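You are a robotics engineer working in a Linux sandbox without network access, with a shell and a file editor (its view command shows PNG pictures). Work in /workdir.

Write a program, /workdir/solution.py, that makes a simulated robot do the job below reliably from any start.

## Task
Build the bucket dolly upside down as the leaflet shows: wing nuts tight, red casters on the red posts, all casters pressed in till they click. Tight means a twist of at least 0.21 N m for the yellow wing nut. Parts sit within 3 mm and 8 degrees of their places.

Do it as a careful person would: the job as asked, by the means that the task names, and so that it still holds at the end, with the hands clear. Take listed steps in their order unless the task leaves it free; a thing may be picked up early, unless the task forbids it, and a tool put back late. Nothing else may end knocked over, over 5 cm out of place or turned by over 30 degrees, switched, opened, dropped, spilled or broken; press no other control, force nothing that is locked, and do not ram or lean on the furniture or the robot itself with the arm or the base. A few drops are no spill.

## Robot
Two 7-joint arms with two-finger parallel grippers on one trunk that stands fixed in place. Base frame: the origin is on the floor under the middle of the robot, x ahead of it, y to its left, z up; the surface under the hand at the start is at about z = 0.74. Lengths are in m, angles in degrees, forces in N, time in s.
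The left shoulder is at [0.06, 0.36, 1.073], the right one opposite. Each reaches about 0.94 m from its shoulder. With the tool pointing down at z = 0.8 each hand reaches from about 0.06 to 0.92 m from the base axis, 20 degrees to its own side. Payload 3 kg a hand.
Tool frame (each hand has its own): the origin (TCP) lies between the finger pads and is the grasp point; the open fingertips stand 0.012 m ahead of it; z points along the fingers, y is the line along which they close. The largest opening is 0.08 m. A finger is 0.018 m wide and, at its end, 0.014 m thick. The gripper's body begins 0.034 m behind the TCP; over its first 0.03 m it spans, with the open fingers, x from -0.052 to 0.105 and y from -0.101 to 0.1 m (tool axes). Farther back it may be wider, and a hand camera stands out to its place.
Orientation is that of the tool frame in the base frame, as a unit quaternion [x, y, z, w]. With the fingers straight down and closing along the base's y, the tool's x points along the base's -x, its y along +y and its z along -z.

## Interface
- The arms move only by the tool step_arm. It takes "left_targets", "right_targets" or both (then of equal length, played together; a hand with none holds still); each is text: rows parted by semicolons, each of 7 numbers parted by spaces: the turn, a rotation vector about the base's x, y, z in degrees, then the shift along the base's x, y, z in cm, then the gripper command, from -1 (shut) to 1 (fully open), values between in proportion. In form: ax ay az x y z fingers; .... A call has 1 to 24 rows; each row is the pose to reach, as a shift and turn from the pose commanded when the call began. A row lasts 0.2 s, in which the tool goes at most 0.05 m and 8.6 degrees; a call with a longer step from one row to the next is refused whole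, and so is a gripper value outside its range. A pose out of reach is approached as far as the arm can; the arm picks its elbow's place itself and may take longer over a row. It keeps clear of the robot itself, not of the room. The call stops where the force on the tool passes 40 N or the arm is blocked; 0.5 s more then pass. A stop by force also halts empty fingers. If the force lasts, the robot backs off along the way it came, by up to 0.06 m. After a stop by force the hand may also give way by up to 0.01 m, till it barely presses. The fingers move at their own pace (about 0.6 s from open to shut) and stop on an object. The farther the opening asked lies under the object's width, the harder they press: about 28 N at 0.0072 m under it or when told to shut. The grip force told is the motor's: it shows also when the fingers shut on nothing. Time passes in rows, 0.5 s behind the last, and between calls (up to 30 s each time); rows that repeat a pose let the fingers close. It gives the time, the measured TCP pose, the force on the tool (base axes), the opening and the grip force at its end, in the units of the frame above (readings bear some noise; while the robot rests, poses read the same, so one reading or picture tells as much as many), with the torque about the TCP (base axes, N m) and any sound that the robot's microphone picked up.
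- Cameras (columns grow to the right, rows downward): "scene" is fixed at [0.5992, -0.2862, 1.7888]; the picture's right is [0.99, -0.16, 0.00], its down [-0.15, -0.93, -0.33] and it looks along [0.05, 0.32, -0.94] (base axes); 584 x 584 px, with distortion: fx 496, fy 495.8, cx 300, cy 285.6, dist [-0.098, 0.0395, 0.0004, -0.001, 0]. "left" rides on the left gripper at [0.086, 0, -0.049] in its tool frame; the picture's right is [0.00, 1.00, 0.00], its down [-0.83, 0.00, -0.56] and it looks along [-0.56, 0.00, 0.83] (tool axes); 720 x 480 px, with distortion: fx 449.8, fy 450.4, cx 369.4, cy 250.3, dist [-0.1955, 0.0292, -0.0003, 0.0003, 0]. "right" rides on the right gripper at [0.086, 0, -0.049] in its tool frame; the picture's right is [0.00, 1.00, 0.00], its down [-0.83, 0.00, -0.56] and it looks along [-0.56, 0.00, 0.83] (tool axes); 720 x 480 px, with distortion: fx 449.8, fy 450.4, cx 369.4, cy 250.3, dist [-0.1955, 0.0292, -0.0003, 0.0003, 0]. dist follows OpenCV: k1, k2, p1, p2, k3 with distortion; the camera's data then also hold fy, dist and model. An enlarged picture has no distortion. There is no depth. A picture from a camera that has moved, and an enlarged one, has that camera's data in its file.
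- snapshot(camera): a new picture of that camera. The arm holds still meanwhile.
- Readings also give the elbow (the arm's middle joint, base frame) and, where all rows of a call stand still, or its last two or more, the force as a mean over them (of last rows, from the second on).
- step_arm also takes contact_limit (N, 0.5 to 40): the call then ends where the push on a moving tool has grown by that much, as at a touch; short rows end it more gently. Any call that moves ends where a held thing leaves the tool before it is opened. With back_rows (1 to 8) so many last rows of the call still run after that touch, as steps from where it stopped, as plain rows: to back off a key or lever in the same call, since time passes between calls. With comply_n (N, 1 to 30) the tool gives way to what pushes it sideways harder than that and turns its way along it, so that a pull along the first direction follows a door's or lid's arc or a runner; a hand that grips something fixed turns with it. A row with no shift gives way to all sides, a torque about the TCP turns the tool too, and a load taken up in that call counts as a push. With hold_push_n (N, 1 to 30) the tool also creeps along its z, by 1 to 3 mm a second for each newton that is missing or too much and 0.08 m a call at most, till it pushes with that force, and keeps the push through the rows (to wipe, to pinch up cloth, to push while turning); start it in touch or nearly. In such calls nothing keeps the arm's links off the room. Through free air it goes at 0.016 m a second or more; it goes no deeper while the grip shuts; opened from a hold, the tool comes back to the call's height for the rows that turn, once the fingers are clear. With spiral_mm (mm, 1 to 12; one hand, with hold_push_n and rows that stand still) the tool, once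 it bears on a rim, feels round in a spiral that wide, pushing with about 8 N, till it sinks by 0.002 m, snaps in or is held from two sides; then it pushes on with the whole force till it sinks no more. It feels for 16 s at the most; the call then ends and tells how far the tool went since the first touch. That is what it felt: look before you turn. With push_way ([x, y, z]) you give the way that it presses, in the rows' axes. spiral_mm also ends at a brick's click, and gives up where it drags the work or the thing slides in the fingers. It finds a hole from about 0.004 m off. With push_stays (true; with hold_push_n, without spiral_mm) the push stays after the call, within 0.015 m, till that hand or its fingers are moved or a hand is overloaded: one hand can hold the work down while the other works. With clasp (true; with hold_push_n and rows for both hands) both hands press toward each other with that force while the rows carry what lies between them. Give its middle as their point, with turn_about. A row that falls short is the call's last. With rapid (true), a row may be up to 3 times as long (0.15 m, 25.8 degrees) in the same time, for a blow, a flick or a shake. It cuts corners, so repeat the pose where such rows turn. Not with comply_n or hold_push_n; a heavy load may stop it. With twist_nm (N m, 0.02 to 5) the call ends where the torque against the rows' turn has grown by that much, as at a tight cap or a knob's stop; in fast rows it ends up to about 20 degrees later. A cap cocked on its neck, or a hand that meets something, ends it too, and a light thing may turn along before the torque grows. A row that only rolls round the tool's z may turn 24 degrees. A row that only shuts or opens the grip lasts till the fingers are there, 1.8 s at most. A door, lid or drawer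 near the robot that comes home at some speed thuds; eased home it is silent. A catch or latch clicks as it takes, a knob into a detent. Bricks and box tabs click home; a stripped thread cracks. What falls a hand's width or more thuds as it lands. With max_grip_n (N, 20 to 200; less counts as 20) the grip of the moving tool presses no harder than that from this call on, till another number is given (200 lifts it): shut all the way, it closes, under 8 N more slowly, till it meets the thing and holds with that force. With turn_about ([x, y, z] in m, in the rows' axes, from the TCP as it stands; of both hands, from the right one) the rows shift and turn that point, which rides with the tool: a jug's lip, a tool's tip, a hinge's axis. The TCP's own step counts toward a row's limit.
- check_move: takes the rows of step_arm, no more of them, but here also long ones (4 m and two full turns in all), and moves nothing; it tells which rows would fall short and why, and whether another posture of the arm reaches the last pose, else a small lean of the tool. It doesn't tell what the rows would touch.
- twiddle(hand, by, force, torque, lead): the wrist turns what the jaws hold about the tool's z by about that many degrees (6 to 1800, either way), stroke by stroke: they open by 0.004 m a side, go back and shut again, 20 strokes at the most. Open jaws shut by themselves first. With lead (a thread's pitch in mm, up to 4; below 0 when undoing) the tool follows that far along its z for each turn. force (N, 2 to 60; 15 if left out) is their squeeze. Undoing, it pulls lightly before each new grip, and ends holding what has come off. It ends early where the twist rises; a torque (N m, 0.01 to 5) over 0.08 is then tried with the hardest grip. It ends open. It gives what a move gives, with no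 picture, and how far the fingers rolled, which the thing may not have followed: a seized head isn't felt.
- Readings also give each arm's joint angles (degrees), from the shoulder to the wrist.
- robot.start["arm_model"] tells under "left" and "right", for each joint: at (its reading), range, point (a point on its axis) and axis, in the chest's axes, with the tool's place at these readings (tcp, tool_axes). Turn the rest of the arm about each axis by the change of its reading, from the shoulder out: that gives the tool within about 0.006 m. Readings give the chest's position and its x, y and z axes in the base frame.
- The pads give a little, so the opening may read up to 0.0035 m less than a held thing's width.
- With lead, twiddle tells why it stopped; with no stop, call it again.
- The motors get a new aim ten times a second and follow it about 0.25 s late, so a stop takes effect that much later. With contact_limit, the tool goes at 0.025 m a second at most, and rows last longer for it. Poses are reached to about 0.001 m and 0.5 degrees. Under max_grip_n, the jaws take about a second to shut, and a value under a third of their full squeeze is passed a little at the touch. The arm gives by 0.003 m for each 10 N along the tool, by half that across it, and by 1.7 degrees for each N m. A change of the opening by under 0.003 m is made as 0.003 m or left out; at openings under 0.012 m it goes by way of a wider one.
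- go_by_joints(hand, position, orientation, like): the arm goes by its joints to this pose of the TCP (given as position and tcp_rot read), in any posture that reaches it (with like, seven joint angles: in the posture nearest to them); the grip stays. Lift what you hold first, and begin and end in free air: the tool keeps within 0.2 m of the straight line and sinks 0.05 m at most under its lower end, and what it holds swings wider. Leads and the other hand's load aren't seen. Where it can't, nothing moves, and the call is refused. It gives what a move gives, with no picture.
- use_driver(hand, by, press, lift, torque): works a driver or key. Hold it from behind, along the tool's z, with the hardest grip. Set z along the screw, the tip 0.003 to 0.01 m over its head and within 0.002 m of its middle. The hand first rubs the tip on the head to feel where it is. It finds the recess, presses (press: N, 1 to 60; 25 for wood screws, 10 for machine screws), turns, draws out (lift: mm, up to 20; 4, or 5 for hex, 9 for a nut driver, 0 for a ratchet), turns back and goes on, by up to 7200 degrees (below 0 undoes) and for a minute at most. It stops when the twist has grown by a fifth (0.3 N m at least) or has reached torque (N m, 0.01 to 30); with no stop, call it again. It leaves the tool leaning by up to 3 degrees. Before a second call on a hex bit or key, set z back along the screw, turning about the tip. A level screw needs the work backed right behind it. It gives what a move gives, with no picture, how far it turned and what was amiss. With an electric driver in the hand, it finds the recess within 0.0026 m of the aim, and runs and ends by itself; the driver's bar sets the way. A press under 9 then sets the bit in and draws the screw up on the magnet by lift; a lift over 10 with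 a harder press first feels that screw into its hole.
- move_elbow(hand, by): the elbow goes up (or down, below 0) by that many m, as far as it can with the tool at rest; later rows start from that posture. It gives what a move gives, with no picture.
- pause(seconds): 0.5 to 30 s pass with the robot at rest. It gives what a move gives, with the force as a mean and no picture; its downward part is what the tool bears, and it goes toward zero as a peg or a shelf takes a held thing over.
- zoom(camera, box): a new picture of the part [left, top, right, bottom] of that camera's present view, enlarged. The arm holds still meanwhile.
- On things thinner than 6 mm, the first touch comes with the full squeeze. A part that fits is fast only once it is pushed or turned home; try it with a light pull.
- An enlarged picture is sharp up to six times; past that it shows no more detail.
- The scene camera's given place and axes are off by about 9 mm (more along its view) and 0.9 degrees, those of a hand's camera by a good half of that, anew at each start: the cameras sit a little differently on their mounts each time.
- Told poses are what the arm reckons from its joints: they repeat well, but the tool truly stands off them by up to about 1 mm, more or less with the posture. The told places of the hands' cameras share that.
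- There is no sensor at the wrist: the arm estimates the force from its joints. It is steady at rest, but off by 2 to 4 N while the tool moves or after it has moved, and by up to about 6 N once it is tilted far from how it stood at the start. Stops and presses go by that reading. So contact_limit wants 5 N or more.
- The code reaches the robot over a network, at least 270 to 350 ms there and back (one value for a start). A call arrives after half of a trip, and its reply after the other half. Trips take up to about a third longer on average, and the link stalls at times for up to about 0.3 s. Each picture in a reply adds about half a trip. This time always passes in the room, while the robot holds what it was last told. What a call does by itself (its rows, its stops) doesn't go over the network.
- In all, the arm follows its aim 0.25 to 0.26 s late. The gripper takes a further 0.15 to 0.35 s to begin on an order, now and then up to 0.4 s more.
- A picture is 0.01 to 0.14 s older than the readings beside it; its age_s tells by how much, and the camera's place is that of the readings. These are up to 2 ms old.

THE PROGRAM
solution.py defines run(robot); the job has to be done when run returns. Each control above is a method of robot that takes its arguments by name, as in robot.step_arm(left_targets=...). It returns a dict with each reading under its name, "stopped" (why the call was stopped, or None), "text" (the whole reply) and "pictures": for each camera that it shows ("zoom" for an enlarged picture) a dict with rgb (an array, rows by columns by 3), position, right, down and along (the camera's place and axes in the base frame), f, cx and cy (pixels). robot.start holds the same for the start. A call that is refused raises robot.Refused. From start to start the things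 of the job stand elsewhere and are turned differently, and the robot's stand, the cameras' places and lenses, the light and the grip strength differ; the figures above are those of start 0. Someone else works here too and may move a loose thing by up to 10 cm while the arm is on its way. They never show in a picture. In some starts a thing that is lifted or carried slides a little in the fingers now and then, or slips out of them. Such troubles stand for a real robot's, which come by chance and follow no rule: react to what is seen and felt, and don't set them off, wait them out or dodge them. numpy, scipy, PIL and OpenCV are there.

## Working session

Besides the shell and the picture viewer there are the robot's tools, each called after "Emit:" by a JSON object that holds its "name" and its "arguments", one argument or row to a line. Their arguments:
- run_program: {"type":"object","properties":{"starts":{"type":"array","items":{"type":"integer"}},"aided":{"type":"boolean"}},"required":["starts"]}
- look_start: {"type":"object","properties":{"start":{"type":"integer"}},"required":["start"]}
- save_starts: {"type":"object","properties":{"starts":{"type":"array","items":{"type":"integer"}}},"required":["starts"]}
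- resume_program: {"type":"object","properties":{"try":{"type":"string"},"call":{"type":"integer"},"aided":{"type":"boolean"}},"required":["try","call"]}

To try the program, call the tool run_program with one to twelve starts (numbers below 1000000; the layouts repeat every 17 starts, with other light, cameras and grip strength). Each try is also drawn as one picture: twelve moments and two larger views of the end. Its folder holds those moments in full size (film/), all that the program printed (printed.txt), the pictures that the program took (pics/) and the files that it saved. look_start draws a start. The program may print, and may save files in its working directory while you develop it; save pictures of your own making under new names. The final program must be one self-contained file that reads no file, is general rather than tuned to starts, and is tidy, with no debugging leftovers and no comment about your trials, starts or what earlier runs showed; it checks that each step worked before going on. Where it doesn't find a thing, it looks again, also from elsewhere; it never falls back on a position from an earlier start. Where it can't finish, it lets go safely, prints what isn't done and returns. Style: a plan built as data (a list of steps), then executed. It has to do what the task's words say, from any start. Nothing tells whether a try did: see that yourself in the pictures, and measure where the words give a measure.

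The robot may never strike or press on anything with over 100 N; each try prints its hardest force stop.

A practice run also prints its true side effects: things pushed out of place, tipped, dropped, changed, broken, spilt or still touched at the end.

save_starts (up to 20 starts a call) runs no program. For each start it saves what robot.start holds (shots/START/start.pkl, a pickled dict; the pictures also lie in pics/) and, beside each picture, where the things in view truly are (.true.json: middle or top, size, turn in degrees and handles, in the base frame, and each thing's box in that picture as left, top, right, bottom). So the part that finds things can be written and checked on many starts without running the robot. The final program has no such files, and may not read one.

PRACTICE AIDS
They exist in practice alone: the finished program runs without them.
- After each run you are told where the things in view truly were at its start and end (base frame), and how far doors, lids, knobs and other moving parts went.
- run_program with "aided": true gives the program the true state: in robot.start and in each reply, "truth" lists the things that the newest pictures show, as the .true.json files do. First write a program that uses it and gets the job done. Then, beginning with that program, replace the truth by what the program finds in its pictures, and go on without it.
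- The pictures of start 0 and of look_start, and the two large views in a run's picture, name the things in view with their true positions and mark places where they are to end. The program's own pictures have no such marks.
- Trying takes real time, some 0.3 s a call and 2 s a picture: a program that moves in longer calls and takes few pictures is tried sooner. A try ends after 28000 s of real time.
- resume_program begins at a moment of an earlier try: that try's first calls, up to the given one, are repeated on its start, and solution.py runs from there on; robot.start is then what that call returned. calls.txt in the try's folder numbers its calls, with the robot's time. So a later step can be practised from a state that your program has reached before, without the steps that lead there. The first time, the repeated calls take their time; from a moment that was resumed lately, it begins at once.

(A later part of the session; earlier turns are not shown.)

```bash
cd /workdir; cat src/h_world.py
```

```text
# ---------------------------------------------------------------- what is on the table

WORK_MIDDLE = np.array([0.75, 0.0, TABLE])
ON_TABLE = [(np.eye(3), 360)]
SEEN, SURE = 0.42, 0.62
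TINTS = {"base": (-0.32, 0.47), "socket tray": (-0.02, -0.01)}

Scan = namedtuple("Scan", "view centre span hand")


class Thing:
    def __init__(self, kind, at):
        self.kind, self.shape, self.at = kind, SHAPES[kind], at
        self.misses = 0

    @property
    def core(self):
        return apply(self.at, self.shape.core)

    def floor_under(self, point):
        """The height of this thing's core solid if the point lies over it, else of the table."""
        solid = self.shape.solids[0]
        local = np.r_[apply(inverse(self.at), point)[:2], self.shape.core[2]]
        return TABLE + solid.rings[..., 2].max() * np.all(solid.normals @ local < solid.offsets)

    def balance(self, view, trust):
        """Lets a thing of known tint teach the camera its colour cast."""
        if self.kind in TINTS:
            view.balance(apply(self.at, sight_of(self.shape, self.at, view).face), TINTS[self.kind], trust)

    def stamp(self, heights):
        """Raises a map of heights to this thing's top."""
        for solid in self.shape.solids:
            corners = apply(self.at, solid.rings.reshape(-1, 3))
            (x0, y0), (x1, y1) = ROOM.cells(corners.min(axis=0)), ROOM.cells(corners.max(axis=0))
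            cells = np.dstack(np.mgrid[x0:x1 + 1, y0:y1 + 1]) * ROOM.step + ROOM.low
            normals = solid.normals @ self.at[:3, :3].T
            rise = np.where(np.abs(normals[:, 2]) < 1e-6, 1e-6, normals[:, 2])
            z = (solid.offsets + normals @ self.at[:3, 3] - cells @ normals[:, :2].T) / rise
            top, bottom = z[..., rise > 0].min(axis=2), z[..., rise < 0].max(axis=2)
            patch = heights[x0:x1 + 1, y0:y1 + 1]
            np.maximum(patch, np.where(top > bottom, top, 0), out=patch)

    def outline(self, view):
        """The cells of the table that the thing covers in the picture."""
        mask = np.zeros(ROOM.size, np.uint8)
        for solid in self.shape.solids:
            x, y = ROOM.cells(on_plane(apply(self.at, solid.rings.reshape(-1, 3)), view.eye, TABLE))
            cv2.fillConvexPoly(mask, cv2.convexHull(np.int32(np.c_[y, x])), 1)
        return mask


class Seated(Thing):
    """A part that goes where the base goes."""

    def __init__(self, kind, at, base):
        self.base = base
        super().__init__(kind, at)

    @property
    def at(self):
        return self.base.at @ self.on_base

    @at.setter
    def at(self, at):
        self.on_base = inverse(self.base.at) @ at


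def distance_inside(mask):
    return cv2.distanceTransform(np.uint8(mask), cv2.DIST_L2, 5) * ROOM.step


def slid_to(at, point, eye, height):
    """The pose moved along the line of sight till that point of it has the height."""
    return shift(*(on_plane(point, eye, height) - point)) @ at


def doubt_of(at):
    return spread((1, 1, 15), (6, 6, 0.7)) if tilt(at) < 6 else spread(12, (8, 8, 5))


def find_base(view, centre, span, like=np.eye(4)):
    """The base's pose in a picture, told apart from its turned likenesses by the red posts, else by a former pose."""
    shape, anywhere = SHAPES["base"], np.ones(ROOM.size, np.uint8)
    view.blockers = []
    found = [fit(shape, at, [view], (10, 8, 6, 4, 3, 3), UPRIGHT)
             for at in candidates(view, shape, ON_TABLE, TABLE, centre, span, anywhere, anywhere, 3)]
    at = max(found, key=lambda p: likeness(shape, p, view), default=None)
    if at is None or likeness(shape, at, view) < 0.3:
        return None
    rim = np.array([15 * MM * toward(angle) + height * Z for angle in ANY_TURN for height in (0.045, 0.055, POST_TOP)])

    def evidence(turned):
        pixels = view.pixels(np.vstack([apply(turned @ post, rim) for post, colour in zip(POSTS, POST_COLOURS) if colour == "red"]))
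        red = nearest(view.colours, pixels)[:, COLOURS.index("red")]
        return np.mean((red - 0.15) * view.inside(pixels)) - turn_between(turned, like) / 3600

    return max((at @ spin(Z, 72 * k) for k in range(5)), key=evidence)


def share_in_sight(thing, view):
    """How much of the thing lies in the picture with no blocker before it."""
    points = apply(thing.at, sight_of(thing.shape, thing.at, view).face)
    ahead = (points - view.eye) @ view.place[:3, 2] > 0.03
    return float(np.mean(ahead & view.inside(view.pixels(points)) & view.shows(points)))


def overlap(a, b):
    return any(np.mean(one.shape.depth(apply(inverse(one.at) @ other.at, evenly(other.shape.points, 80))) > -MM) > 0.2
               or length(one.core - other.core) < 0.012 for one, other in ((a, b), (b, a)))


class World:
    def __init__(self):
        self.base = None
        self.trays, self.loose, self.phantoms = [], [], []
        self.built = {}
        self.table = self.bulky = self.ground = None

    def parts(self):
        return self.loose + list(self.built.values())

    def things(self):
        return [self.base] + self.trays + self.parts()

    def missing(self, kind):
        return KINDS[kind].count - sum(part.kind == kind for part in self.parts())

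    def open_seats(self, kind):
        return [seat for seat in SEATS if seat.kind == kind and seat not in self.built
                and (seat not in BENEATH or BENEATH[seat] in self.built)]

    def forget(self, part):
        if part in self.loose:
            self.loose.remove(part)
        for seat in [seat for seat, seated in self.built.items() if seated is part]:
            del self.built[seat]

    def floor_at(self, point):
        return max(thing.floor_under(point) for thing in [self.base] + self.trays)

    def heights(self, without=()):
        """The height of everything but the given things, cell by cell."""
        heights = self.ground.copy()
        for thing in self.things():
            if thing not in without:
                thing.stamp(heights)
        return heights

    def holders(self):
        """The cups and fitted sockets that take a caster's stem, with the thing that each is on."""
        cups = [(seat, tray) for tray in self.trays if tray.kind == "caster tray" for seat in CUP_SEATS]
        return cups + [(seat, self.base) for seat in self.open_seats("red caster") + self.open_seats("grey caster")]

    def block_view(self, view, point, radius, hand=()):
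        """Tells the view what may hide a thing of that radius at the point; the thing itself doesn't."""
        view.blockers = list(hand)
        for thing in self.things():
            away = thing.core - point
            aside = length(np.cross(away, unit(view.eye - point)))
            if length(away) > 3 * MM and aside < radius + 1.3 * thing.shape.radius:
                view.blockers.append((thing.shape, thing.at))

    def map_table(self, view):
        """Finds the table top by the colour round the base; tells which of its cells show something else."""
        points = ROOM.points(TABLE)
        pixels = view.pixels(points)
        tint = sample(view.tint, pixels)
        away = np.linalg.norm(points - self.base.at[:3, 3], axis=2)
        ring = tint[(away > 0.13) & (away < 0.2) & (nearest(view.colours, pixels).max(axis=2) < 0.5)]
        bare = (np.abs(tint - np.median(ring, axis=0)) < (0.1, 0.12)).all(axis=2) & view.inside(pixels)
        bare = cv2.morphologyEx(np.uint8(bare), cv2.MORPH_OPEN, ROOM.disc(6 * MM))
        labels = ndimage.label(bare | (cv2.dilate(self.base.outline(view), ROOM.disc(0.02)) & (away < 0.125)))[0]
        sizes = np.bincount(labels.ravel()) * ROOM.step ** 2
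        near = np.unique(labels[(away < 0.3) & (labels > 0)])
        top = np.isin(labels, near[sizes[near] > 0.01])
        self.table = np.zeros(ROOM.size, np.uint8)
        cv2.fillConvexPoly(self.table, cv2.convexHull(cv2.findNonZero(np.uint8(top))), 1)
        return self.table & ~bare & 1

    def map_ground(self, view, covered):
        """Gives a height to the bulky things that aren't of the kit, and to all that lies beyond the table."""
        for thing in self.things():
            covered = covered & ~cv2.dilate(thing.outline(view), ROOM.disc(8 * MM)) & 1
        bulky = cv2.dilate(cv2.morphologyEx(covered, cv2.MORPH_OPEN, ROOM.disc(0.035)), ROOM.disc(0.03)) & covered
        paper = nearest(view.colours, view.pixels(ROOM.points(TABLE)))[..., COLOURS.index("white")]
        labels, count = ndimage.label(bulky)
        tops = np.r_[0, np.where(ndimage.mean(paper, labels, range(1, count + 1)) > 0.25, 0.35, 0.07)]
        near_side = np.maximum.accumulate(self.table[::-1], axis=0)[::-1]
        beyond = np.clip(1.6 * (distance_inside(1 - near_side) - 0.05), 0, 0.2)
        self.bulky = bulky
        self.ground = np.float32(TABLE + beyond + np.minimum(0.01 + 3 * distance_inside(bulky), tops[labels]))

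    @staticmethod
    def settle_tray(tray, view, reaches):
        """Fits the tray to the picture; tells how well."""
        starts = [tray.at @ shift(*5 * MM * way) for way in (0 * X, X, -X, Y, -Y)]
        options = [fit(tray.shape, at, [view], reaches, spread((0.02, 0.02, 3), (8, 8, 0.3))) for at in starts]
        qualities = [match_quality(tray.shape, at, view, 1.0) - 0.015 * (k > 0) for k, at in enumerate(options)]
        if max(qualities) > 0.3:
            tray.at = options[int(np.argmax(qualities))]
        return max(qualities)

    def find_trays(self, view):
        """Finds the trays, each the way round in which its pegs or cups show."""
        def evidence(shape, at):
            met, due, _ = edge_tally(shape, at, view, 1.0)
            return met - 0.45 * due

        self.trays = []
        inner = distance_inside(self.table) > 0.03
        for kind in ("socket tray", "caster tray"):
            view.blockers = []
            trays = [Thing(kind, at) for at in candidates(view, SHAPES[kind], [(np.eye(3), 180)], TABLE, WORK_MIDDLE, 0.6,
                                                          inner, self.table, 2)]
            qualities = [self.settle_tray(tray, view, (6, 4, 3, 3)) for tray in trays]
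            if max(qualities, default=0) > 0.3:
                tray = trays[int(np.argmax(qualities))]
                tray.at = max((tray.at, tray.at @ spin(Z, 180)), key=lambda at: evidence(tray.shape, at))
                tray.balance(view, 1.0)
                self.trays.append(tray)

    def map_room(self, view):
        """Maps the table, the trays and what else stands there; tells which cells of the table are covered."""
        covered = self.map_table(view)
        self.find_trays(view)
        self.map_ground(view, covered)
        return covered

    def settle(self, kind, at, view, hand=()):
        """A part's rough pose, set on what bears it and fitted to the picture; and how well it fits."""
        shape = SHAPES[kind]
        core = apply(at, shape.core)
        if tilt(at) < 6 and kind.endswith("caster"):
            stands = [anchor.at @ seat.at @ shift(z=seat.rests_at) for seat, anchor in self.holders()]
            options = [(slid_to(at, at[:3, 3], view.eye, stand[2, 3]), stand) for stand in stands]
            at = next((p for p, stand in options if length(p[:3, 3] - stand[:3, 3]) < 0.012), at)
        else:
            above = core[2] - apply(at, shape.corners)[:, 2].min()
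            at = slid_to(at, core, view.eye, self.floor_at(core) + above)
        self.block_view(view, apply(at, shape.core), shape.radius, hand)
        view.blockers = [(s, p) for s, p in view.blockers if s is not shape or length(apply(p, s.core) - core) > 0.012]
        at = fit(shape, at, [view], COARSE, doubt_of(at))
        return likeness(shape, at, view), at

    def sightings(self, kind, scan, wanted, rests):
        """What may be parts of a kind that aren't known yet, each with how well it fits the picture."""
        shape = SHAPES[kind]
        free = cv2.erode(self.table, ROOM.disc(4 * MM)) & ~cv2.erode(self.bulky, ROOM.disc(0.03)) & 1
        for part in self.parts():
            free &= ~cv2.erode(part.outline(scan.view), ROOM.disc(2 * MM))
        rough = candidates(scan.view, shape, rests, scan.centre[2], scan.centre, scan.span, free, self.table,
                           3 + wanted * (2 if len(rests) == 1 else 5))
        return [(quality, Thing(kind, at)) for quality, at in (self.settle(kind, at, scan.view, scan.hand) for at in rough)]

    def distinct(self, sightings, least):
        """The best sightings that overlap neither each other nor a known part; those once disproved count for less."""
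        def credit(sighting):
            return sighting[0] - 0.2 * sum(length(sighting[1].core - ghost.core) < 0.01 and ghost.kind == sighting[1].kind
                                           for ghost in self.phantoms)
        chosen = []
        for sighting in sorted(sightings, key=credit, reverse=True):
            if credit(sighting) > least and not any(overlap(sighting[1], other) for other in self.parts() + chosen):
                chosen.append(sighting[1])
        return chosen

    def seek(self, kind, scans, wanted, found=(), enough=SURE):
        """Adds up to so many parts of a kind from the scans, trying their usual ways to lie before the rare ones."""
        found = list(found)
        for (rests, doubt), scan in itertools.product(((KINDS[kind].rests, 0), (KINDS[kind].tumbled, 0.08)), scans):
            if len(self.distinct(found, enough)) < wanted:
                found += [(quality - doubt, part) for quality, part in self.sightings(kind, scan, wanted, rests)]
        added = self.distinct(found, SEEN)[:wanted]
        self.loose += added
        return added

    def look_in_seat(self, seat, view, hand=()):
        """Notes a part in an open seat if the picture shows one there, whichever way it is turned."""
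        shape, home = SHAPES[seat.kind], self.base.at @ seat.at
        self.block_view(view, apply(home, shape.core), shape.radius, hand)
        starts = [home @ shift(z=height) @ spin(Z, angle) for angle in seat.turns for height in {0, seat.rests_at}]
        starts = sorted(starts, key=lambda at: -match_quality(shape, at, view, 1.5))[:3]
        quality, at = max(((likeness(shape, at, view), at) for at in
                           (fit(shape, at, [view], COARSE[3:], spread((1, 1, 15), 1)) for at in starts)), key=lambda pair: pair[0])
        if quality > SEEN and self.sits(seat, at):
            self.built[seat] = Seated(seat.kind, at, self.base)

    def refit(self, thing, view, hand=()):
        """Fits a known thing anew to a close picture; tells how well it shows there."""
        self.block_view(view, thing.core, thing.shape.radius, hand)
        if thing in self.trays:
            quality = self.settle_tray(thing, view, (4, 3, 2, 1.5))
            thing.balance(view, 0.5 * (quality > SEEN))
            return quality
        doubt = spread((0.02, 0.02, 2), (5, 5, 1)) if thing is self.base else doubt_of(thing.at)
        attempts = [(0, FINE, doubt, 0), (0, COARSE, doubt, 0)] + [(0, COARSE, spread(12, 8), 0.06)] * (thing is not self.base)
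        attempts += [(angle, COARSE, doubt, 0.03) for angle in ((-1.5, 1.5, -3.5, 3.5) if thing is self.base else (-20, 20, -40, 40))]
        quality, best = 0.0, thing.at
        for k, (angle, reaches, doubt, handicap) in enumerate(attempts):
            if k < 2 or quality < 0.76:
                at = fit(thing.shape, pose(turn(Z, angle) @ thing.at[:3, :3], thing.at[:3, 3]), [view], reaches, doubt)
                quality, best = max((quality, best), (likeness(thing.shape, at, view) - handicap, at), key=lambda pair: pair[0])
        if quality > SEEN:
            thing.at = best
        return quality

    def pin_base(self, seat, view, hand):
        """Shifts the base to where the socket under a caster's seat shows in a close picture; tells whether it shows."""
        if seat not in CASTER_SEATS:
            return False
        shape, home = SHAPES["socket"], self.base.at @ BENEATH[seat].at
        self.block_view(view, apply(home, shape.core), shape.radius, hand)
        at = fit(shape, home, [view], COARSE, spread(0.02, (3, 3, 1)))
        if likeness(shape, at, view) < SURE:
            return False
        self.base.at = shift(*(at - home)[:3, 3]) @ self.base.at
        return True

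    def in_sight(self, thing, view, hand=()):
        self.block_view(view, thing.core, thing.shape.radius, hand)
        return share_in_sight(thing, view)

    def review(self, view, hand):
        """Fits anew all that a close picture shows well; tells how well each fits."""
        view.blockers = list(hand)
        shown = [thing for thing in [self.base] + self.trays + self.loose
                 if share_in_sight(thing, view) > (0.7 if thing in self.loose else 0.1 if thing is self.base else 0.3)]
        return {thing: self.refit(thing, view, hand) for thing in shown}

    def sits(self, seat, at):
        """Whether a part at this pose is in the seat, pressed or screwed home or not yet."""
        local = inverse(self.base.at @ seat.at) @ at
        askew = min(abs(wrapped(heading(local[:3, 0]) - angle)) for angle in seat.turns) if seat in BRACE_SEATS else 0
        return (length(local[:2, 3]) < 3.2 * MM and -2 * MM < local[2, 3] < seat.rests_at + 2.2 * MM
                and tilt(local) < (15 if seat in NUT_SEATS else 6) and askew < 5)
```

```bash
cd /workdir; sed -n 1,300p src/j_job.py
```

```text
# ---------------------------------------------------------------- the steps of the job

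CALIBRATION = (12, 12, 10, 8, 6, 5, 4, 4, 3, 3, 2, 2, 1.5, 1.5)
CALIBRATION_VIEWS = ((80, (0, 0)), (0, (0, -25)), (-60, (10, 10)), (-130, (0, 0)))
FAR = 0.835
PITCH, NUT_HOLD, NUT_OPENING, NUT_CLEAR = MM, 19.5 * MM, 38 * MM, 16 * MM
STILL = (np.zeros(3), np.zeros(3), 0.0)


class Job:
    def __init__(self, robot):
        self.robot = robot
        self.arms = [Arm(robot, "left"), Arm(robot, "right")]
        self.scene = Camera("scene", spread(0.02, 0.1))
        self.world = World()
        self.planner = Planner(self.world, self.arms)
        self.load, self.moved_aside = None, False
        self.done = set()

    # ------------------------------------------------------------ getting about

    def travel(self, arm, goal, opening=None):
        """Takes one hand over everything to the goal, with the other arm out of the way."""
        for other in self.arms:
            if other is not arm and goal is not arm.parking:
                self.park(other)
        if arm.fell_short or arm.joints[1] < 0:
            arm.unfold()
        load = self.load if self.load and self.load.arm is arm else None
        if load is None:
            arm.opening = arm.opening if opening is None else min(opening, WIDEST)
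        if self.world.ground is None:
            rows = next((way[1:] for way in arm.swings(arm.pose, goal)), None)
        else:
            rows = self.planner.route(arm, goal, load.width if load else max(arm.opening, arm.width), load)
        if rows is not None:
            arm.follow(rows)
        else:
            arm.go(arm.raised(arm.pose, TABLE + 0.26))
            arm.go_by_joints(arm.raised(goal, TABLE + 0.26))
            arm.go(goal)

    def park(self, arm):
        if not near(arm.pose, arm.parking, 0.02, 10):
            self.travel(arm, arm.parking)
        if np.abs(arm.joints - PARKED_JOINTS).max() > 35:
            arm.go_by_joints(arm.parking, PARKED_JOINTS)

    def hand(self, arm):
        """What the hand itself hides from its camera."""
        held = self.load and self.load.arm is arm
        return arm.fingers() + ([(SHAPES[self.load.kind], arm.pose @ self.load.within)] if held else [])

    def view_from_above(self, arm, point, distance, twist=0.0, lean=(0.0, 0.0)):
        """A hand's picture of the point, or of the nearest place to it that the arm allows."""
        relief = self.world.ground is not None and Relief(self.world.heights())
        for pull in np.arange(0, 0.35, 0.02):
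            aim = point + pull * arm.inward(point)
            bearing = heading(aim - arm.shoulder)
            tool = arm.facing(aim, distance, bearing + twist, turn(Z, bearing)[:2, :2] @ lean)
            if arm.reaches(tool, 4) and tool[0, 3] < 0.8 and (not relief or relief.body_room(arm, tool[None])[0] > 0.04):
                self.travel(arm, tool, WIDEST)
                return arm.look()
        raise Trouble("no place to look from")

    # ------------------------------------------------------------ finding things

    def overview(self, _):
        """Finds the base roughly, and from it the table, the trays and what else stands about."""
        for arm in self.arms:
            self.park(arm)
        view = self.scene.take(self.robot)
        at = find_base(view, WORK_MIDDLE, 0.5)
        if at is not None:
            level = shift(z=TABLE - at[2, 3])
            self.scene.mount, at = inverse(view.told) @ level @ view.place, level @ at
            Thing("base", at).balance(view, 0.5)
        for arm in self.arms:
            if at is None:
                at = find_base(self.view_from_above(arm, WORK_MIDDLE + 0.1 * arm.side * Y, 0.42, -45 * arm.side), WORK_MIDDLE, 0.35)
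        if at is None:
            raise Trouble("the base isn't in sight")
        self.world.base = Thing("base", at)
        self.world.map_room(view)
        self.done.add("the table")

    def calibrate(self, arms):
        """Learns how a hand's camera truly sits from four views of the base."""
        arm, base = arms[0], self.world.base
        arm.camera.mount = np.eye(4)
        views = [self.view_from_above(arm, base.core, 0.3, twist * arm.side, np.array(lean) * (1, arm.side))
                 for twist, lean in CALIBRATION_VIEWS]
        found = {view: find_base(view, base.at[:3, 3], 0.06, base.at) for view in views}
        views, at = [view for view in views if found[view] is not None], None
        if len(views) > 2:
            at = reconcile(base.shape, [found[view] for view in views], views)
            at = fit(base.shape, at, views, CALIBRATION[2:], UPRIGHT, calibrate=arm.camera)
        if at is None or min(match_quality(base.shape, at, view) for view in views) < 0.35:
            self.done.discard("the table")
            raise Trouble(f"the {arm.name} camera's views of the base don't agree")
        base.at = at
        for view in views:
            base.balance(view, 0.4)
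        self.done.add(arm)

    def scene_scan(self, whole, centre, radius=0.26):
        """An enlarged scene picture of a place on the table."""
        pixels = whole.pixels(centre + radius * np.array([toward(angle) for angle in ANY_TURN]))
        side = int(min(whole.size.min() - 4, np.ptp(pixels, axis=0).max()))
        low = np.clip((pixels.min(axis=0) + pixels.max(axis=0) - side) / 2, 0, whole.size - 1 - side).astype(int)
        return Scan(self.scene.take(self.robot, [*low, *(low + side)]), centre, radius + 0.01, ())

    def calibrate_scene(self, whole, close):
        """Learns how the scene camera truly sits from the base's pose as a hand saw it."""
        base = self.world.base
        seen = find_base(whole, base.at[:3, 3], 0.05, base.at)
        if seen is None or not near(seen, base.at, 0.045, 4):
            self.done -= {"the table", self.arms[-1]}
            raise Trouble("the base isn't where the hand saw it")
        self.scene.mount = inverse(whole.told) @ base.at @ inverse(seen) @ whole.place
        fit(base.shape, base.at, [close], CALIBRATION[3:], FIXED, calibrate=self.scene)
        self.done.add(self.scene)

    def survey(self, _=None):
        """With the hands out of the way, checks all that is known and looks for the parts that aren't."""
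        world, base = self.world, self.world.base
        if self.load:
            self.put(finish=False)
        for arm in self.arms:
            self.park(arm)
        whole = self.scene.take(self.robot)
        if self.scene in self.done and world.refit(base, whole) < SEEN:
            self.move_base(find_base(whole, base.at[:3, 3], 0.3, base.at))
        middle = np.array([WORK_MIDDLE[0], base.core[1], TABLE + 2 * MM])
        scans = [self.scene_scan(whole, middle + y * Y) for y in (0, 0.27, -0.27)]
        if self.scene not in self.done:
            self.calibrate_scene(whole, scans[0].view)
        covered = world.map_room(whole)
        for thing in world.things():
            share, view = max(((world.in_sight(thing, scan.view), scan.view) for scan in scans), key=lambda pair: pair[0])
            if share > 0.5 and world.refit(thing, view) < (SEEN if thing in world.loose else 0.25):
                world.forget(thing)
        for seat in SEATS:
            if world.missing(seat.kind) and seat in world.open_seats(seat.kind):
                world.look_in_seat(seat, scans[0].view)
        for kind in KINDS:
            tray = next((tray for tray in world.trays if (tray.kind == "caster tray") == kind.endswith("caster")), base)
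            world.seek(kind, sorted(scans, key=lambda scan: length(scan.centre - tray.core)), world.missing(kind))
        world.map_ground(whole, covered)
        self.done.add("the parts")
        return whole

    def move_base(self, at):
        if at is None:
            raise Trouble("the base isn't where it was")
        if not near(at, self.world.base.at, 0.02, 10):
            self.done -= {"the base's place"}
        self.world.base.at = at

    def refind_base(self, arm, span):
        base = self.world.base
        self.move_base(find_base(self.view_from_above(arm, base.core, 0.29, -45 * arm.side), base.at[:3, 3], span, base.at))

    def hunt(self, kinds):
        """Looks for a missing part all over the table: from afar, then with the hands."""
        world = self.world
        whole = self.survey()
        spots = [np.array([x, world.base.core[1] + y, TABLE + 2 * MM])
                 for y in (0, 0.25, -0.25, 0.5, -0.5) for x in (0.64, 0.86)]
        spots = [spot for spot in spots if world.table[ROOM.cells(spot)]]

        def scans():
            yield [self.scene_scan(whole, spot, 0.17) for spot in spots]
            for spot in spots:
                arm = self.planner.nearest_arm(spot)
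                yield [Scan(self.view_from_above(arm, spot, 0.3), spot, 0.2, self.hand(arm))]

        sources = scans()
        while not any(part.kind in kinds for part in world.loose):
            batch = next(sources, None)
            if batch is None:
                world.phantoms.clear()
                raise Trouble(f"no {' or '.join(sorted(kinds))} is in sight")
            for kind in kinds:
                world.seek(kind, batch, world.missing(kind))
        self.planner.outlooks.clear()

    def inspect(self, arm, thing):
        """Looks at a thing from close by; gives it as it is, or the part of its kind that lies about in its place."""
        world, view, hand = self.world, arm.look(), self.hand(arm)
        qualities = world.review(view, hand)
        quality = qualities[thing] if thing in qualities else world.refit(thing, view, hand)
        if thing in world.loose and quality < 0.7:
            world.forget(thing)
            found = world.seek(thing.kind, [Scan(view, np.r_[thing.core[:2], world.floor_at(thing.core)], 0.11, hand)], 1,
                               [(quality + 0.03, thing)], 0.7)
            if not found:
                world.phantoms.append(thing)
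            elif found[0] is not thing:
                self.planner.outlooks.clear()
                found[0].misses, thing, quality = thing.misses, found[0], float(length(found[0].core - thing.core) < 0.025)
        if quality < (SEEN if thing in world.loose else 0.33) or thing not in world.things():
            raise Trouble(f"the {thing.kind} isn't where it was")
        return thing

    def close_in(self, choose):
        """Goes to where a pick begins, looks, and chooses anew till the choice holds; then goes in."""
        seen = None
        for impatience in (0, 0, 2, 4, 6, 8, 10):
            self.planner.impatience = impatience
            try:
                pick = choose()
            finally:
                self.planner.impatience = 0
            arm, stand_off = pick.arm, pick.tool @ shift(z=-STAND_OFF)
            self.planner.latest = arm, pick.tool
            if seen == (arm, pick.thing) and near(arm.pose, stand_off, 0.045, 35):
                arm.opening = min(pick.opening, WIDEST)
                arm.follow(straight(arm.pose, stand_off) + [stand_off] + straight(stand_off, pick.tool @ shift(z=-0.032), 0.02))
                return pick
            self.travel(arm, stand_off, pick.opening)
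            seen = arm, self.inspect(arm, pick.thing)
        raise Trouble("the looks don't settle on a grasp")

    def grasp(self, pick):
        arm = pick.arm
        if arm.feel(pick.tool) > 3 * MM:
            pick.thing.misses += 0.3
            raise Trouble(f"the fingers met something on their way to the {pick.thing.kind}")
        arm.grip(0)
        least, most = (pick.width - 5.5 * MM, pick.width + 3.5 * MM) if pick.firm else (0.6 * pick.width, pick.opening - 2 * MM)
        if not least < arm.width < most:
            pick.thing.misses += 0.3
            raise Trouble(f"the {pick.thing.kind} isn't in the fingers as meant")

    @staticmethod
    def let_go(arm, width):
        arm.grip(max(width + 2 * FINGER_SLACK, 13 * MM))
        back = arm.pose @ shift(z=-STAND_OFF)
        arm.follow(straight(arm.pose, arm.pose @ shift(z=-0.024), 0.012) + straight(arm.pose @ shift(z=-0.024), back, 0.025))

    # ------------------------------------------------------------ moving things

    def drag_base(self, choose_move):
        """Draws the base along by a post; the move is chosen anew after a close look."""
        world, move = self.world, choose_move()
        if move is not None:
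            pick = self.close_in(lambda: self.planner.choose_handle(move))
            arm, move = pick.arm, choose_move()
            if move is not None:
                self.grasp(pick)
                start = arm.pose
                arm.feel(shift(*move) @ arm.pose, 16)
                world.base.at = arm.pose @ inverse(start) @ world.base.at
                self.let_go(arm, pick.opening - 2 * FINGER_SLACK)
            self.refind_base(arm, 0.06)

    def draw_near(self, _):
        """Draws the base toward the robot, so that the hands reach all its seats."""
        self.drag_base(self.planner.base_shift)
        self.moved_aside = False
        self.done.add("the base's place")

    def make_room(self, part):
        """Takes a close look at a part that no grasp suits, and moves the base aside if that frees it."""
        arm = self.planner.nearest_arm(part.core)
        self.view_from_above(arm, part.core, 0.2, -45 * arm.side)
        part = self.inspect(arm, part)
        if not self.planner.can_pick([part]):
            move, self.moved_aside = self.planner.freeing_shift(part), True
            self.drag_base(lambda: move)
            self.planner.outlooks.clear()

    def fetch(self, wanted):
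        def choose():
            parts = [part for part in self.world.loose if wanted(part)]
            if not parts:
                raise Trouble("the part is no longer there")
            return self.planner.choose_pick(parts)

        pick = self.close_in(choose)
        self.grasp(pick)
        self.world.forget(pick.thing)
        self.load = Load(pick.arm, pick.thing.kind, pick.within, pick.arm.width + MM, pick.firm)
        pick.arm.go(shift(z=0.036) @ pick.arm.pose, 0.009)

    def settle_load(self, view):
        """Finds how the part truly lies in the fingers; it may have slid or turned."""
        load, arm = self.load, self.load.arm
        if arm.width < 1.5 * MM:
            raise Trouble(f"the {load.kind} slipped out")
        shape, expected = SHAPES[load.kind], arm.pose @ load.within
        self.world.block_view(view, apply(expected, shape.core), shape.radius, arm.fingers())
        at = fit_held(shape, expected, arm.pose, view)
        if likeness(shape, at, view) > SEEN:
            load.within = inverse(arm.pose) @ at
        load.width = arm.width + MM

    def hover_over_place(self, finish):
```

```bash
cd /workdir; sed -n 300,600p src/j_job.py
```

```text
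    def hover_over_place(self, finish):
        """Carries the part over its place, and looks at both till they agree with the plan."""
        world, load, arm = self.world, self.load, self.load.arm
        place, checked = self.planner.choose_place(load, finish), False
        for _ in range(5):
            target, turned = place.target, inverse(place.target.at) @ place.tool @ load.within
            self.planner.latest = arm, place.tool
            self.travel(arm, place.hover)
            view = arm.look()
            self.settle_load(view)
            quality = world.review(view, self.hand(arm)).get(world.base, 0)
            seen = (target.anchor is not world.base or world.pin_base(target.seat, view, self.hand(arm))
                    or quality > 0.33 or checked)
            if not seen:
                self.refind_base(arm, 0.15)
                checked = True
            tool = target.at @ turned @ inverse(load.within)
            place = place._replace(tool=tool) if near(tool, place.tool, 2.5 * MM, 2) else self.planner.choose_place(load, finish)
            if seen and near(arm.pose, place.hover, 0.015, 12):
                return place
        raise Trouble(f"the looks don't settle on a place for the {load.kind}")

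    def lower(self, place):
        """Lowers the held part onto its spot or into its seat, and makes sure that it is in."""
        load, arm, seat = self.load, self.load.arm, place.target.seat
        above, low = (shift(z=height) @ place.tool for height in (seat.mouth + 4 * MM, self.planner.lowest(load, place)))
        arm.follow(straight(arm.pose, place.hover) + straight(place.hover, above, 0.008) + [above])
        if place.target.anchor is None:
            arm.feel(low, 6)
            return
        arm.home_in(above)
        hindered, caster = arm.feel(low) > 2.5 * MM, load.kind.endswith("caster")

        def on_rim():
            return arm.pose[2, 3] - place.tool[2, 3] > seat.mouth - 3 * MM

        if on_rim() and (load.fumbles or not caster):
            arm.play([STILL] * 3, hold_push_n=8, spiral_mm=4, push_way=[0, 0, -1])
        if hindered and caster and not on_rim():
            self.settle_load(arm.look())
        local = inverse(place.target.at) @ arm.pose @ load.within
        if on_rim() or hindered and caster and (length(local[:2, 3]) > 4 * MM or tilt(local) > 7):
            raise Trouble(f"the {load.kind} doesn't go into its place")

    def put(self, finish):
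        """Sets the held part into a seat or down on a free spot, lets go, and looks where it is."""
        world, load, arm = self.world, self.load, self.load.arm
        place = self.hover_over_place(finish)
        seat, heard = place.target.seat, arm.snaps
        self.lower(place)
        held = arm.pose @ load.within
        part = Thing(load.kind, shift(z=place.target.at[2, 3] + seat.rests_at - held[2, 3]) @ held)
        world.loose.append(part)
        self.load = None
        self.let_go(arm, load.width)
        part = self.inspect(arm, part)
        if tilt(held) < 60 < tilt(part.at):
            self.planner.failures.append((arm, place.tool))
        if seat.kind == part.kind and world.sits(seat, part.at):
            world.forget(part)
            world.built[seat] = Seated(part.kind, part.at, world.base)
            self.done.discard(seat)
            if self.moved_aside:
                self.done.discard("the base's place")
            if seat in CASTER_SEATS and arm.snaps > heard:
                self.done.add(seat)

    def gather(self, rounds):
        """Brings the farthest parts nearer while nothing on the base is in the arm's way."""
        def far(part, margin=0.0):
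            return self.planner.remoteness(part.core) > FAR - margin

        self.planner.outlooks.clear()
        if not self.load and not self.planner.can_pick([part for part in self.world.loose if far(part)]):
            self.done.add(rounds[0])
            return
        if not self.load:
            self.fetch(lambda part: far(part, 6 * MM))
        self.put(finish=False)

    def fill(self, seats):
        """Moves one part a stage on toward one of the seats."""
        kinds = {seat.kind for seat in seats if seat in self.world.open_seats(seat.kind)}
        if not kinds:
            raise Trouble("the part beneath isn't in place")
        self.planner.outlooks.clear()
        if not self.load:
            if not any(part.kind in kinds for part in self.world.loose):
                self.hunt(kinds)
            parts = [part for part in self.world.loose if part.kind in kinds]
            if not self.planner.can_pick(parts):
                self.make_room(min(parts, key=lambda part: length(part.core - self.world.base.core)))
            self.fetch(lambda part: part.kind in kinds)
        self.put(finish=True)

    # ------------------------------------------------------------ making things fast

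    def seated(self, seat):
        if seat not in self.world.built:
            raise Trouble(f"{seat.name} isn't in place")
        return self.world.built[seat]

    def over_nut(self, arm, nut, yaw, end_yaw):
        """Turns the open hand, clear above the nut, to a new yaw, and lowers it round the nut."""
        arm.opening = NUT_OPENING
        if abs(end_yaw - yaw) > 1:
            arm.play(arm.roll_steps(0, end_yaw - yaw, NUT_OPENING))
        clear = pose(pointing(end_yaw), nut.at[:3, 3] + (NUT_HOLD + NUT_CLEAR) * Z)
        arm.follow(straight(arm.pose, clear) + [clear])
        if arm.feel(shift(z=-NUT_CLEAR) @ clear) > 3 * MM:
            raise Trouble("the fingers met the nut's wings")
        arm.grip(0)
        if not 0.011 < arm.width < 0.019:
            raise Trouble("the nut isn't in the fingers as meant")

    @staticmethod
    def spin_nut(arm, degrees, strokes):
        """Runs the held nut down its thread, stroke by stroke."""
        sink = PITCH * degrees / 360
        for left in range(strokes - 1, -1, -1):
            rows = arm.roll_steps(0, -degrees, 0, (-MM, -MM - sink)) + [(-degrees * Z, -sink * Z, NUT_OPENING)]
            if left:
                rows += arm.roll_steps(-degrees, 0, NUT_OPENING, (-sink, -sink)) + [(np.zeros(3), -sink * Z, 0.0)]
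            arm.play(rows)

    @staticmethod
    def wrench_nut(arm, degrees):
        """Turns the held nut while pressing the base to the table; tells whether its twist rose."""
        push = dict(hold_push_n=float(np.clip(0.6 * arm.squeeze, 17, 21)))
        arm.play([STILL] * 4, **push)
        stiff = arm.play(arm.roll_steps(0, -degrees, 0, rate=12), twist_nm=0.3, **push)
        if stiff:
            arm.play(arm.roll_steps(0, -14, 0, rate=3), twist_nm=0.5, **push)
        arm.grip(NUT_OPENING)
        return stiff

    def tighten(self, seats):
        """Screws a wing nut down till it stops the wrist and its wings have been dragged against the fingers."""
        world, seat = self.world, seats[0]
        nut = self.seated(seat)
        arm, low, high = self.planner.turning_room(nut, nut.at[:3, 3] + NUT_HOLD * Z, NUT_OPENING)
        middle, stiff = (low + high) / 2, False
        start = high - (high - heading(nut.at[:3, 0])) % 180
        self.travel(arm, pose(pointing(start), nut.at[:3, 3] + (NUT_HOLD + 0.04) * Z), NUT_OPENING)
        for _ in range(14):
            before = world.base.at
            self.inspect(arm, nut)
            gap = nut.on_base[2, 3] - seat.at[2, 3]
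            if gap > 4 * MM and not world.sits(seat, nut.at):
                world.forget(nut)
                world.loose.append(Thing("nut", nut.at))
                raise Trouble(f"{seat.name} isn't on its stud")
            yaw = middle + wrapped(yaw_and_lean(arm.pose)[0] - middle)
            lag = wrapped(heading(nut.at[:3, 0]) - yaw, 180)
            if gap < 1.2 * MM and (stiff and 18 < lag < 55 or turn_between(before, world.base.at) > 12):
                self.done.add(seat)
                return
            start = high - (high - heading(nut.at[:3, 0])) % 180
            self.over_nut(arm, nut, yaw, start)
            if gap < 1.7 * MM:
                stiff = self.wrench_nut(arm, min(start - low - 10, 270))
            elif start - 180 < low:
                self.spin_nut(arm, start - low - 10, 1)
            else:
                self.spin_nut(arm, 180, int(np.clip((gap - 1.1 * MM) / (PITCH / 2), 1, 6)))
            held = np.maximum(arm.pose[:3, 3] - NUT_HOLD * Z, (0, -1, (world.base.at @ seat.at)[2, 3]))
            world.base.at = shift(*(held - nut.at[:3, 3])[:2]) @ world.base.at
            nut.at = pose(turn(Z, yaw_and_lean(arm.pose)[0] + 28 * stiff), held)
            arm.play([(np.zeros(3), height * Z, NUT_OPENING) for height in (0.022, 0.044)])
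        raise Trouble(f"{seat.name} doesn't get tight")

    @staticmethod
    def bear_down(arm, touch):
        """Pushes down from just over the touching pose, a little harder each time, till it clicks or is too hard."""
        heard, idle, depth = arm.snaps, arm.force[2], -6 * MM
        for step in [14 * MM] + [2 * MM] * 10:
            depth += step
            arm.play([(np.zeros(3), -step * share * Z, 0.0) for share in np.linspace(0, 1, int(step / (2.5 * MM)) + 2)[1:]])
            if arm.snaps > heard or arm.force[2] - idle > 30 or arm.pose[2, 3] < touch[2, 3] - 6 * MM:
                break
        arm.play([(np.zeros(3), (depth + 8 * MM) * share * Z, 0.0) for share in (0.5, 1)])

    def press(self, seats):
        """Presses a caster into its socket with the shut fingertips till it clicks."""
        seat = seats[0]
        pick = self.close_in(lambda: self.planner.choose_touch(self.seated(seat)))
        arm, heard = pick.arm, pick.arm.snaps
        arm.go(shift(z=6 * MM) @ pick.tool, 0.01)
        try:
            self.bear_down(arm, pick.tool)
        except Trouble:
            if arm.snaps == heard:
                raise
        if arm.snaps == heard:
            raise Trouble(f"{seat.name} doesn't click")
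        self.done.add(seat)
        arm.go(shift(z=8 * MM) @ pick.tool @ shift(z=-0.04), 0.015)

    def final_check(self, _):
        self.survey()
        self.done.add("the whole")

    # ------------------------------------------------------------ after trouble

    def recover(self):
        """Gets the hands clear. A held part stays held for another attempt; else everything is looked at anew."""
        self.planner.failures += [self.planner.latest] * (self.planner.latest is not None)
        self.planner.latest = None
        holder = self.load and self.load.arm
        if holder:
            holder.grip(0)
            self.load.fumbles += 1
            if holder.width < 1.5 * MM:
                self.load = None
        if not self.load or self.load.fumbles > 2:
            self.done.discard("the parts")
        for arm in self.arms:
            if self.load and arm is holder:
                arm.go(arm.raised(arm.pose, arm.pose[2, 3] + 0.03), 0.01)
            elif arm.pose[2, 3] < TABLE + 0.2:
                arm.grip(arm.width + 2 * FINGER_SLACK if arm.opening == 0 and arm.width > 1.5 * MM else arm.opening)
                arm.go(arm.pose @ shift(z=-0.05), 0.015)

    def leave(self):
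        """Lets go of what is held and takes the hands away."""
        if self.load:
            self.put(finish=False)
        for arm in self.arms:
            self.park(arm)


# ---------------------------------------------------------------- the plan

Step = namedtuple("Step", "name action items record attempts optional", defaults=[False])


def make_plan(job):
    """Each step acts on those of its items that aren't yet in its record."""
    done, built = job.done, job.world.built
    return [Step("find the base and the table", job.overview, ["the table"], done, 6),
            Step("calibrate the hands' cameras", job.calibrate, job.arms, done, 8),
            Step("find the parts", job.survey, ["the parts"], done, 60),
            Step("bring far parts nearer", job.gather, ["the far parts"], done, 7, optional=True),
            Step("draw the base within reach", job.draw_near, ["the base's place"], done, 6, optional=True),
            Step("bring the other far parts nearer", job.gather, ["the other far parts"], done, 5, optional=True),
            Step("lay the brace over the studs", job.fill, BRACE_SEATS, built, 14),
            Step("set the wing nuts on the studs", job.fill, NUT_SEATS, built, 26),
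            *(Step(f"tighten {seat.name}", job.tighten, [seat], done, 7) for seat in NUT_SEATS),
            Step("drop the sockets into the posts", job.fill, SOCKET_SEATS, built, 32),
            Step("stand the casters in the sockets, red on red", job.fill, CASTER_SEATS, built, 44),
            *(Step(f"press {seat.name} in till it clicks", job.press, [seat], done, 4, optional=True) for seat in CASTER_SEATS),
            Step("look the dolly over", job.final_check, ["the whole"], done, 2, optional=True)]


def items_left(step):
    return [item for item in step.items if item not in step.record]


def attempt(robot, name, action, *arguments):
    try:
        action(*arguments)
        return True
    except (Trouble, robot.Refused) as trouble:
        print(f"{name}: {trouble}")
        return False


def run(robot):
    job = Job(robot)
    plan, used = make_plan(job), Counter()
    while True:
        step = next((step for step in plan if items_left(step) and (used[step.name] < step.attempts or not step.optional)), None)
        if step is None or used[step.name] == step.attempts:
            break
        used[step.name] += 1
        if not attempt(robot, step.name, step.action, items_left(step)):
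            attempt(robot, "get clear", job.recover)
    if not attempt(robot, "take the hands away", job.leave):
        attempt(robot, "get clear", job.recover)
        attempt(robot, "take the hands away", job.leave)
    undone = [step.name for step in plan if items_left(step) and step.items[0] in SEATS]
    print("Not done: " + "; ".join(undone) if undone else "The dolly is built.")
```

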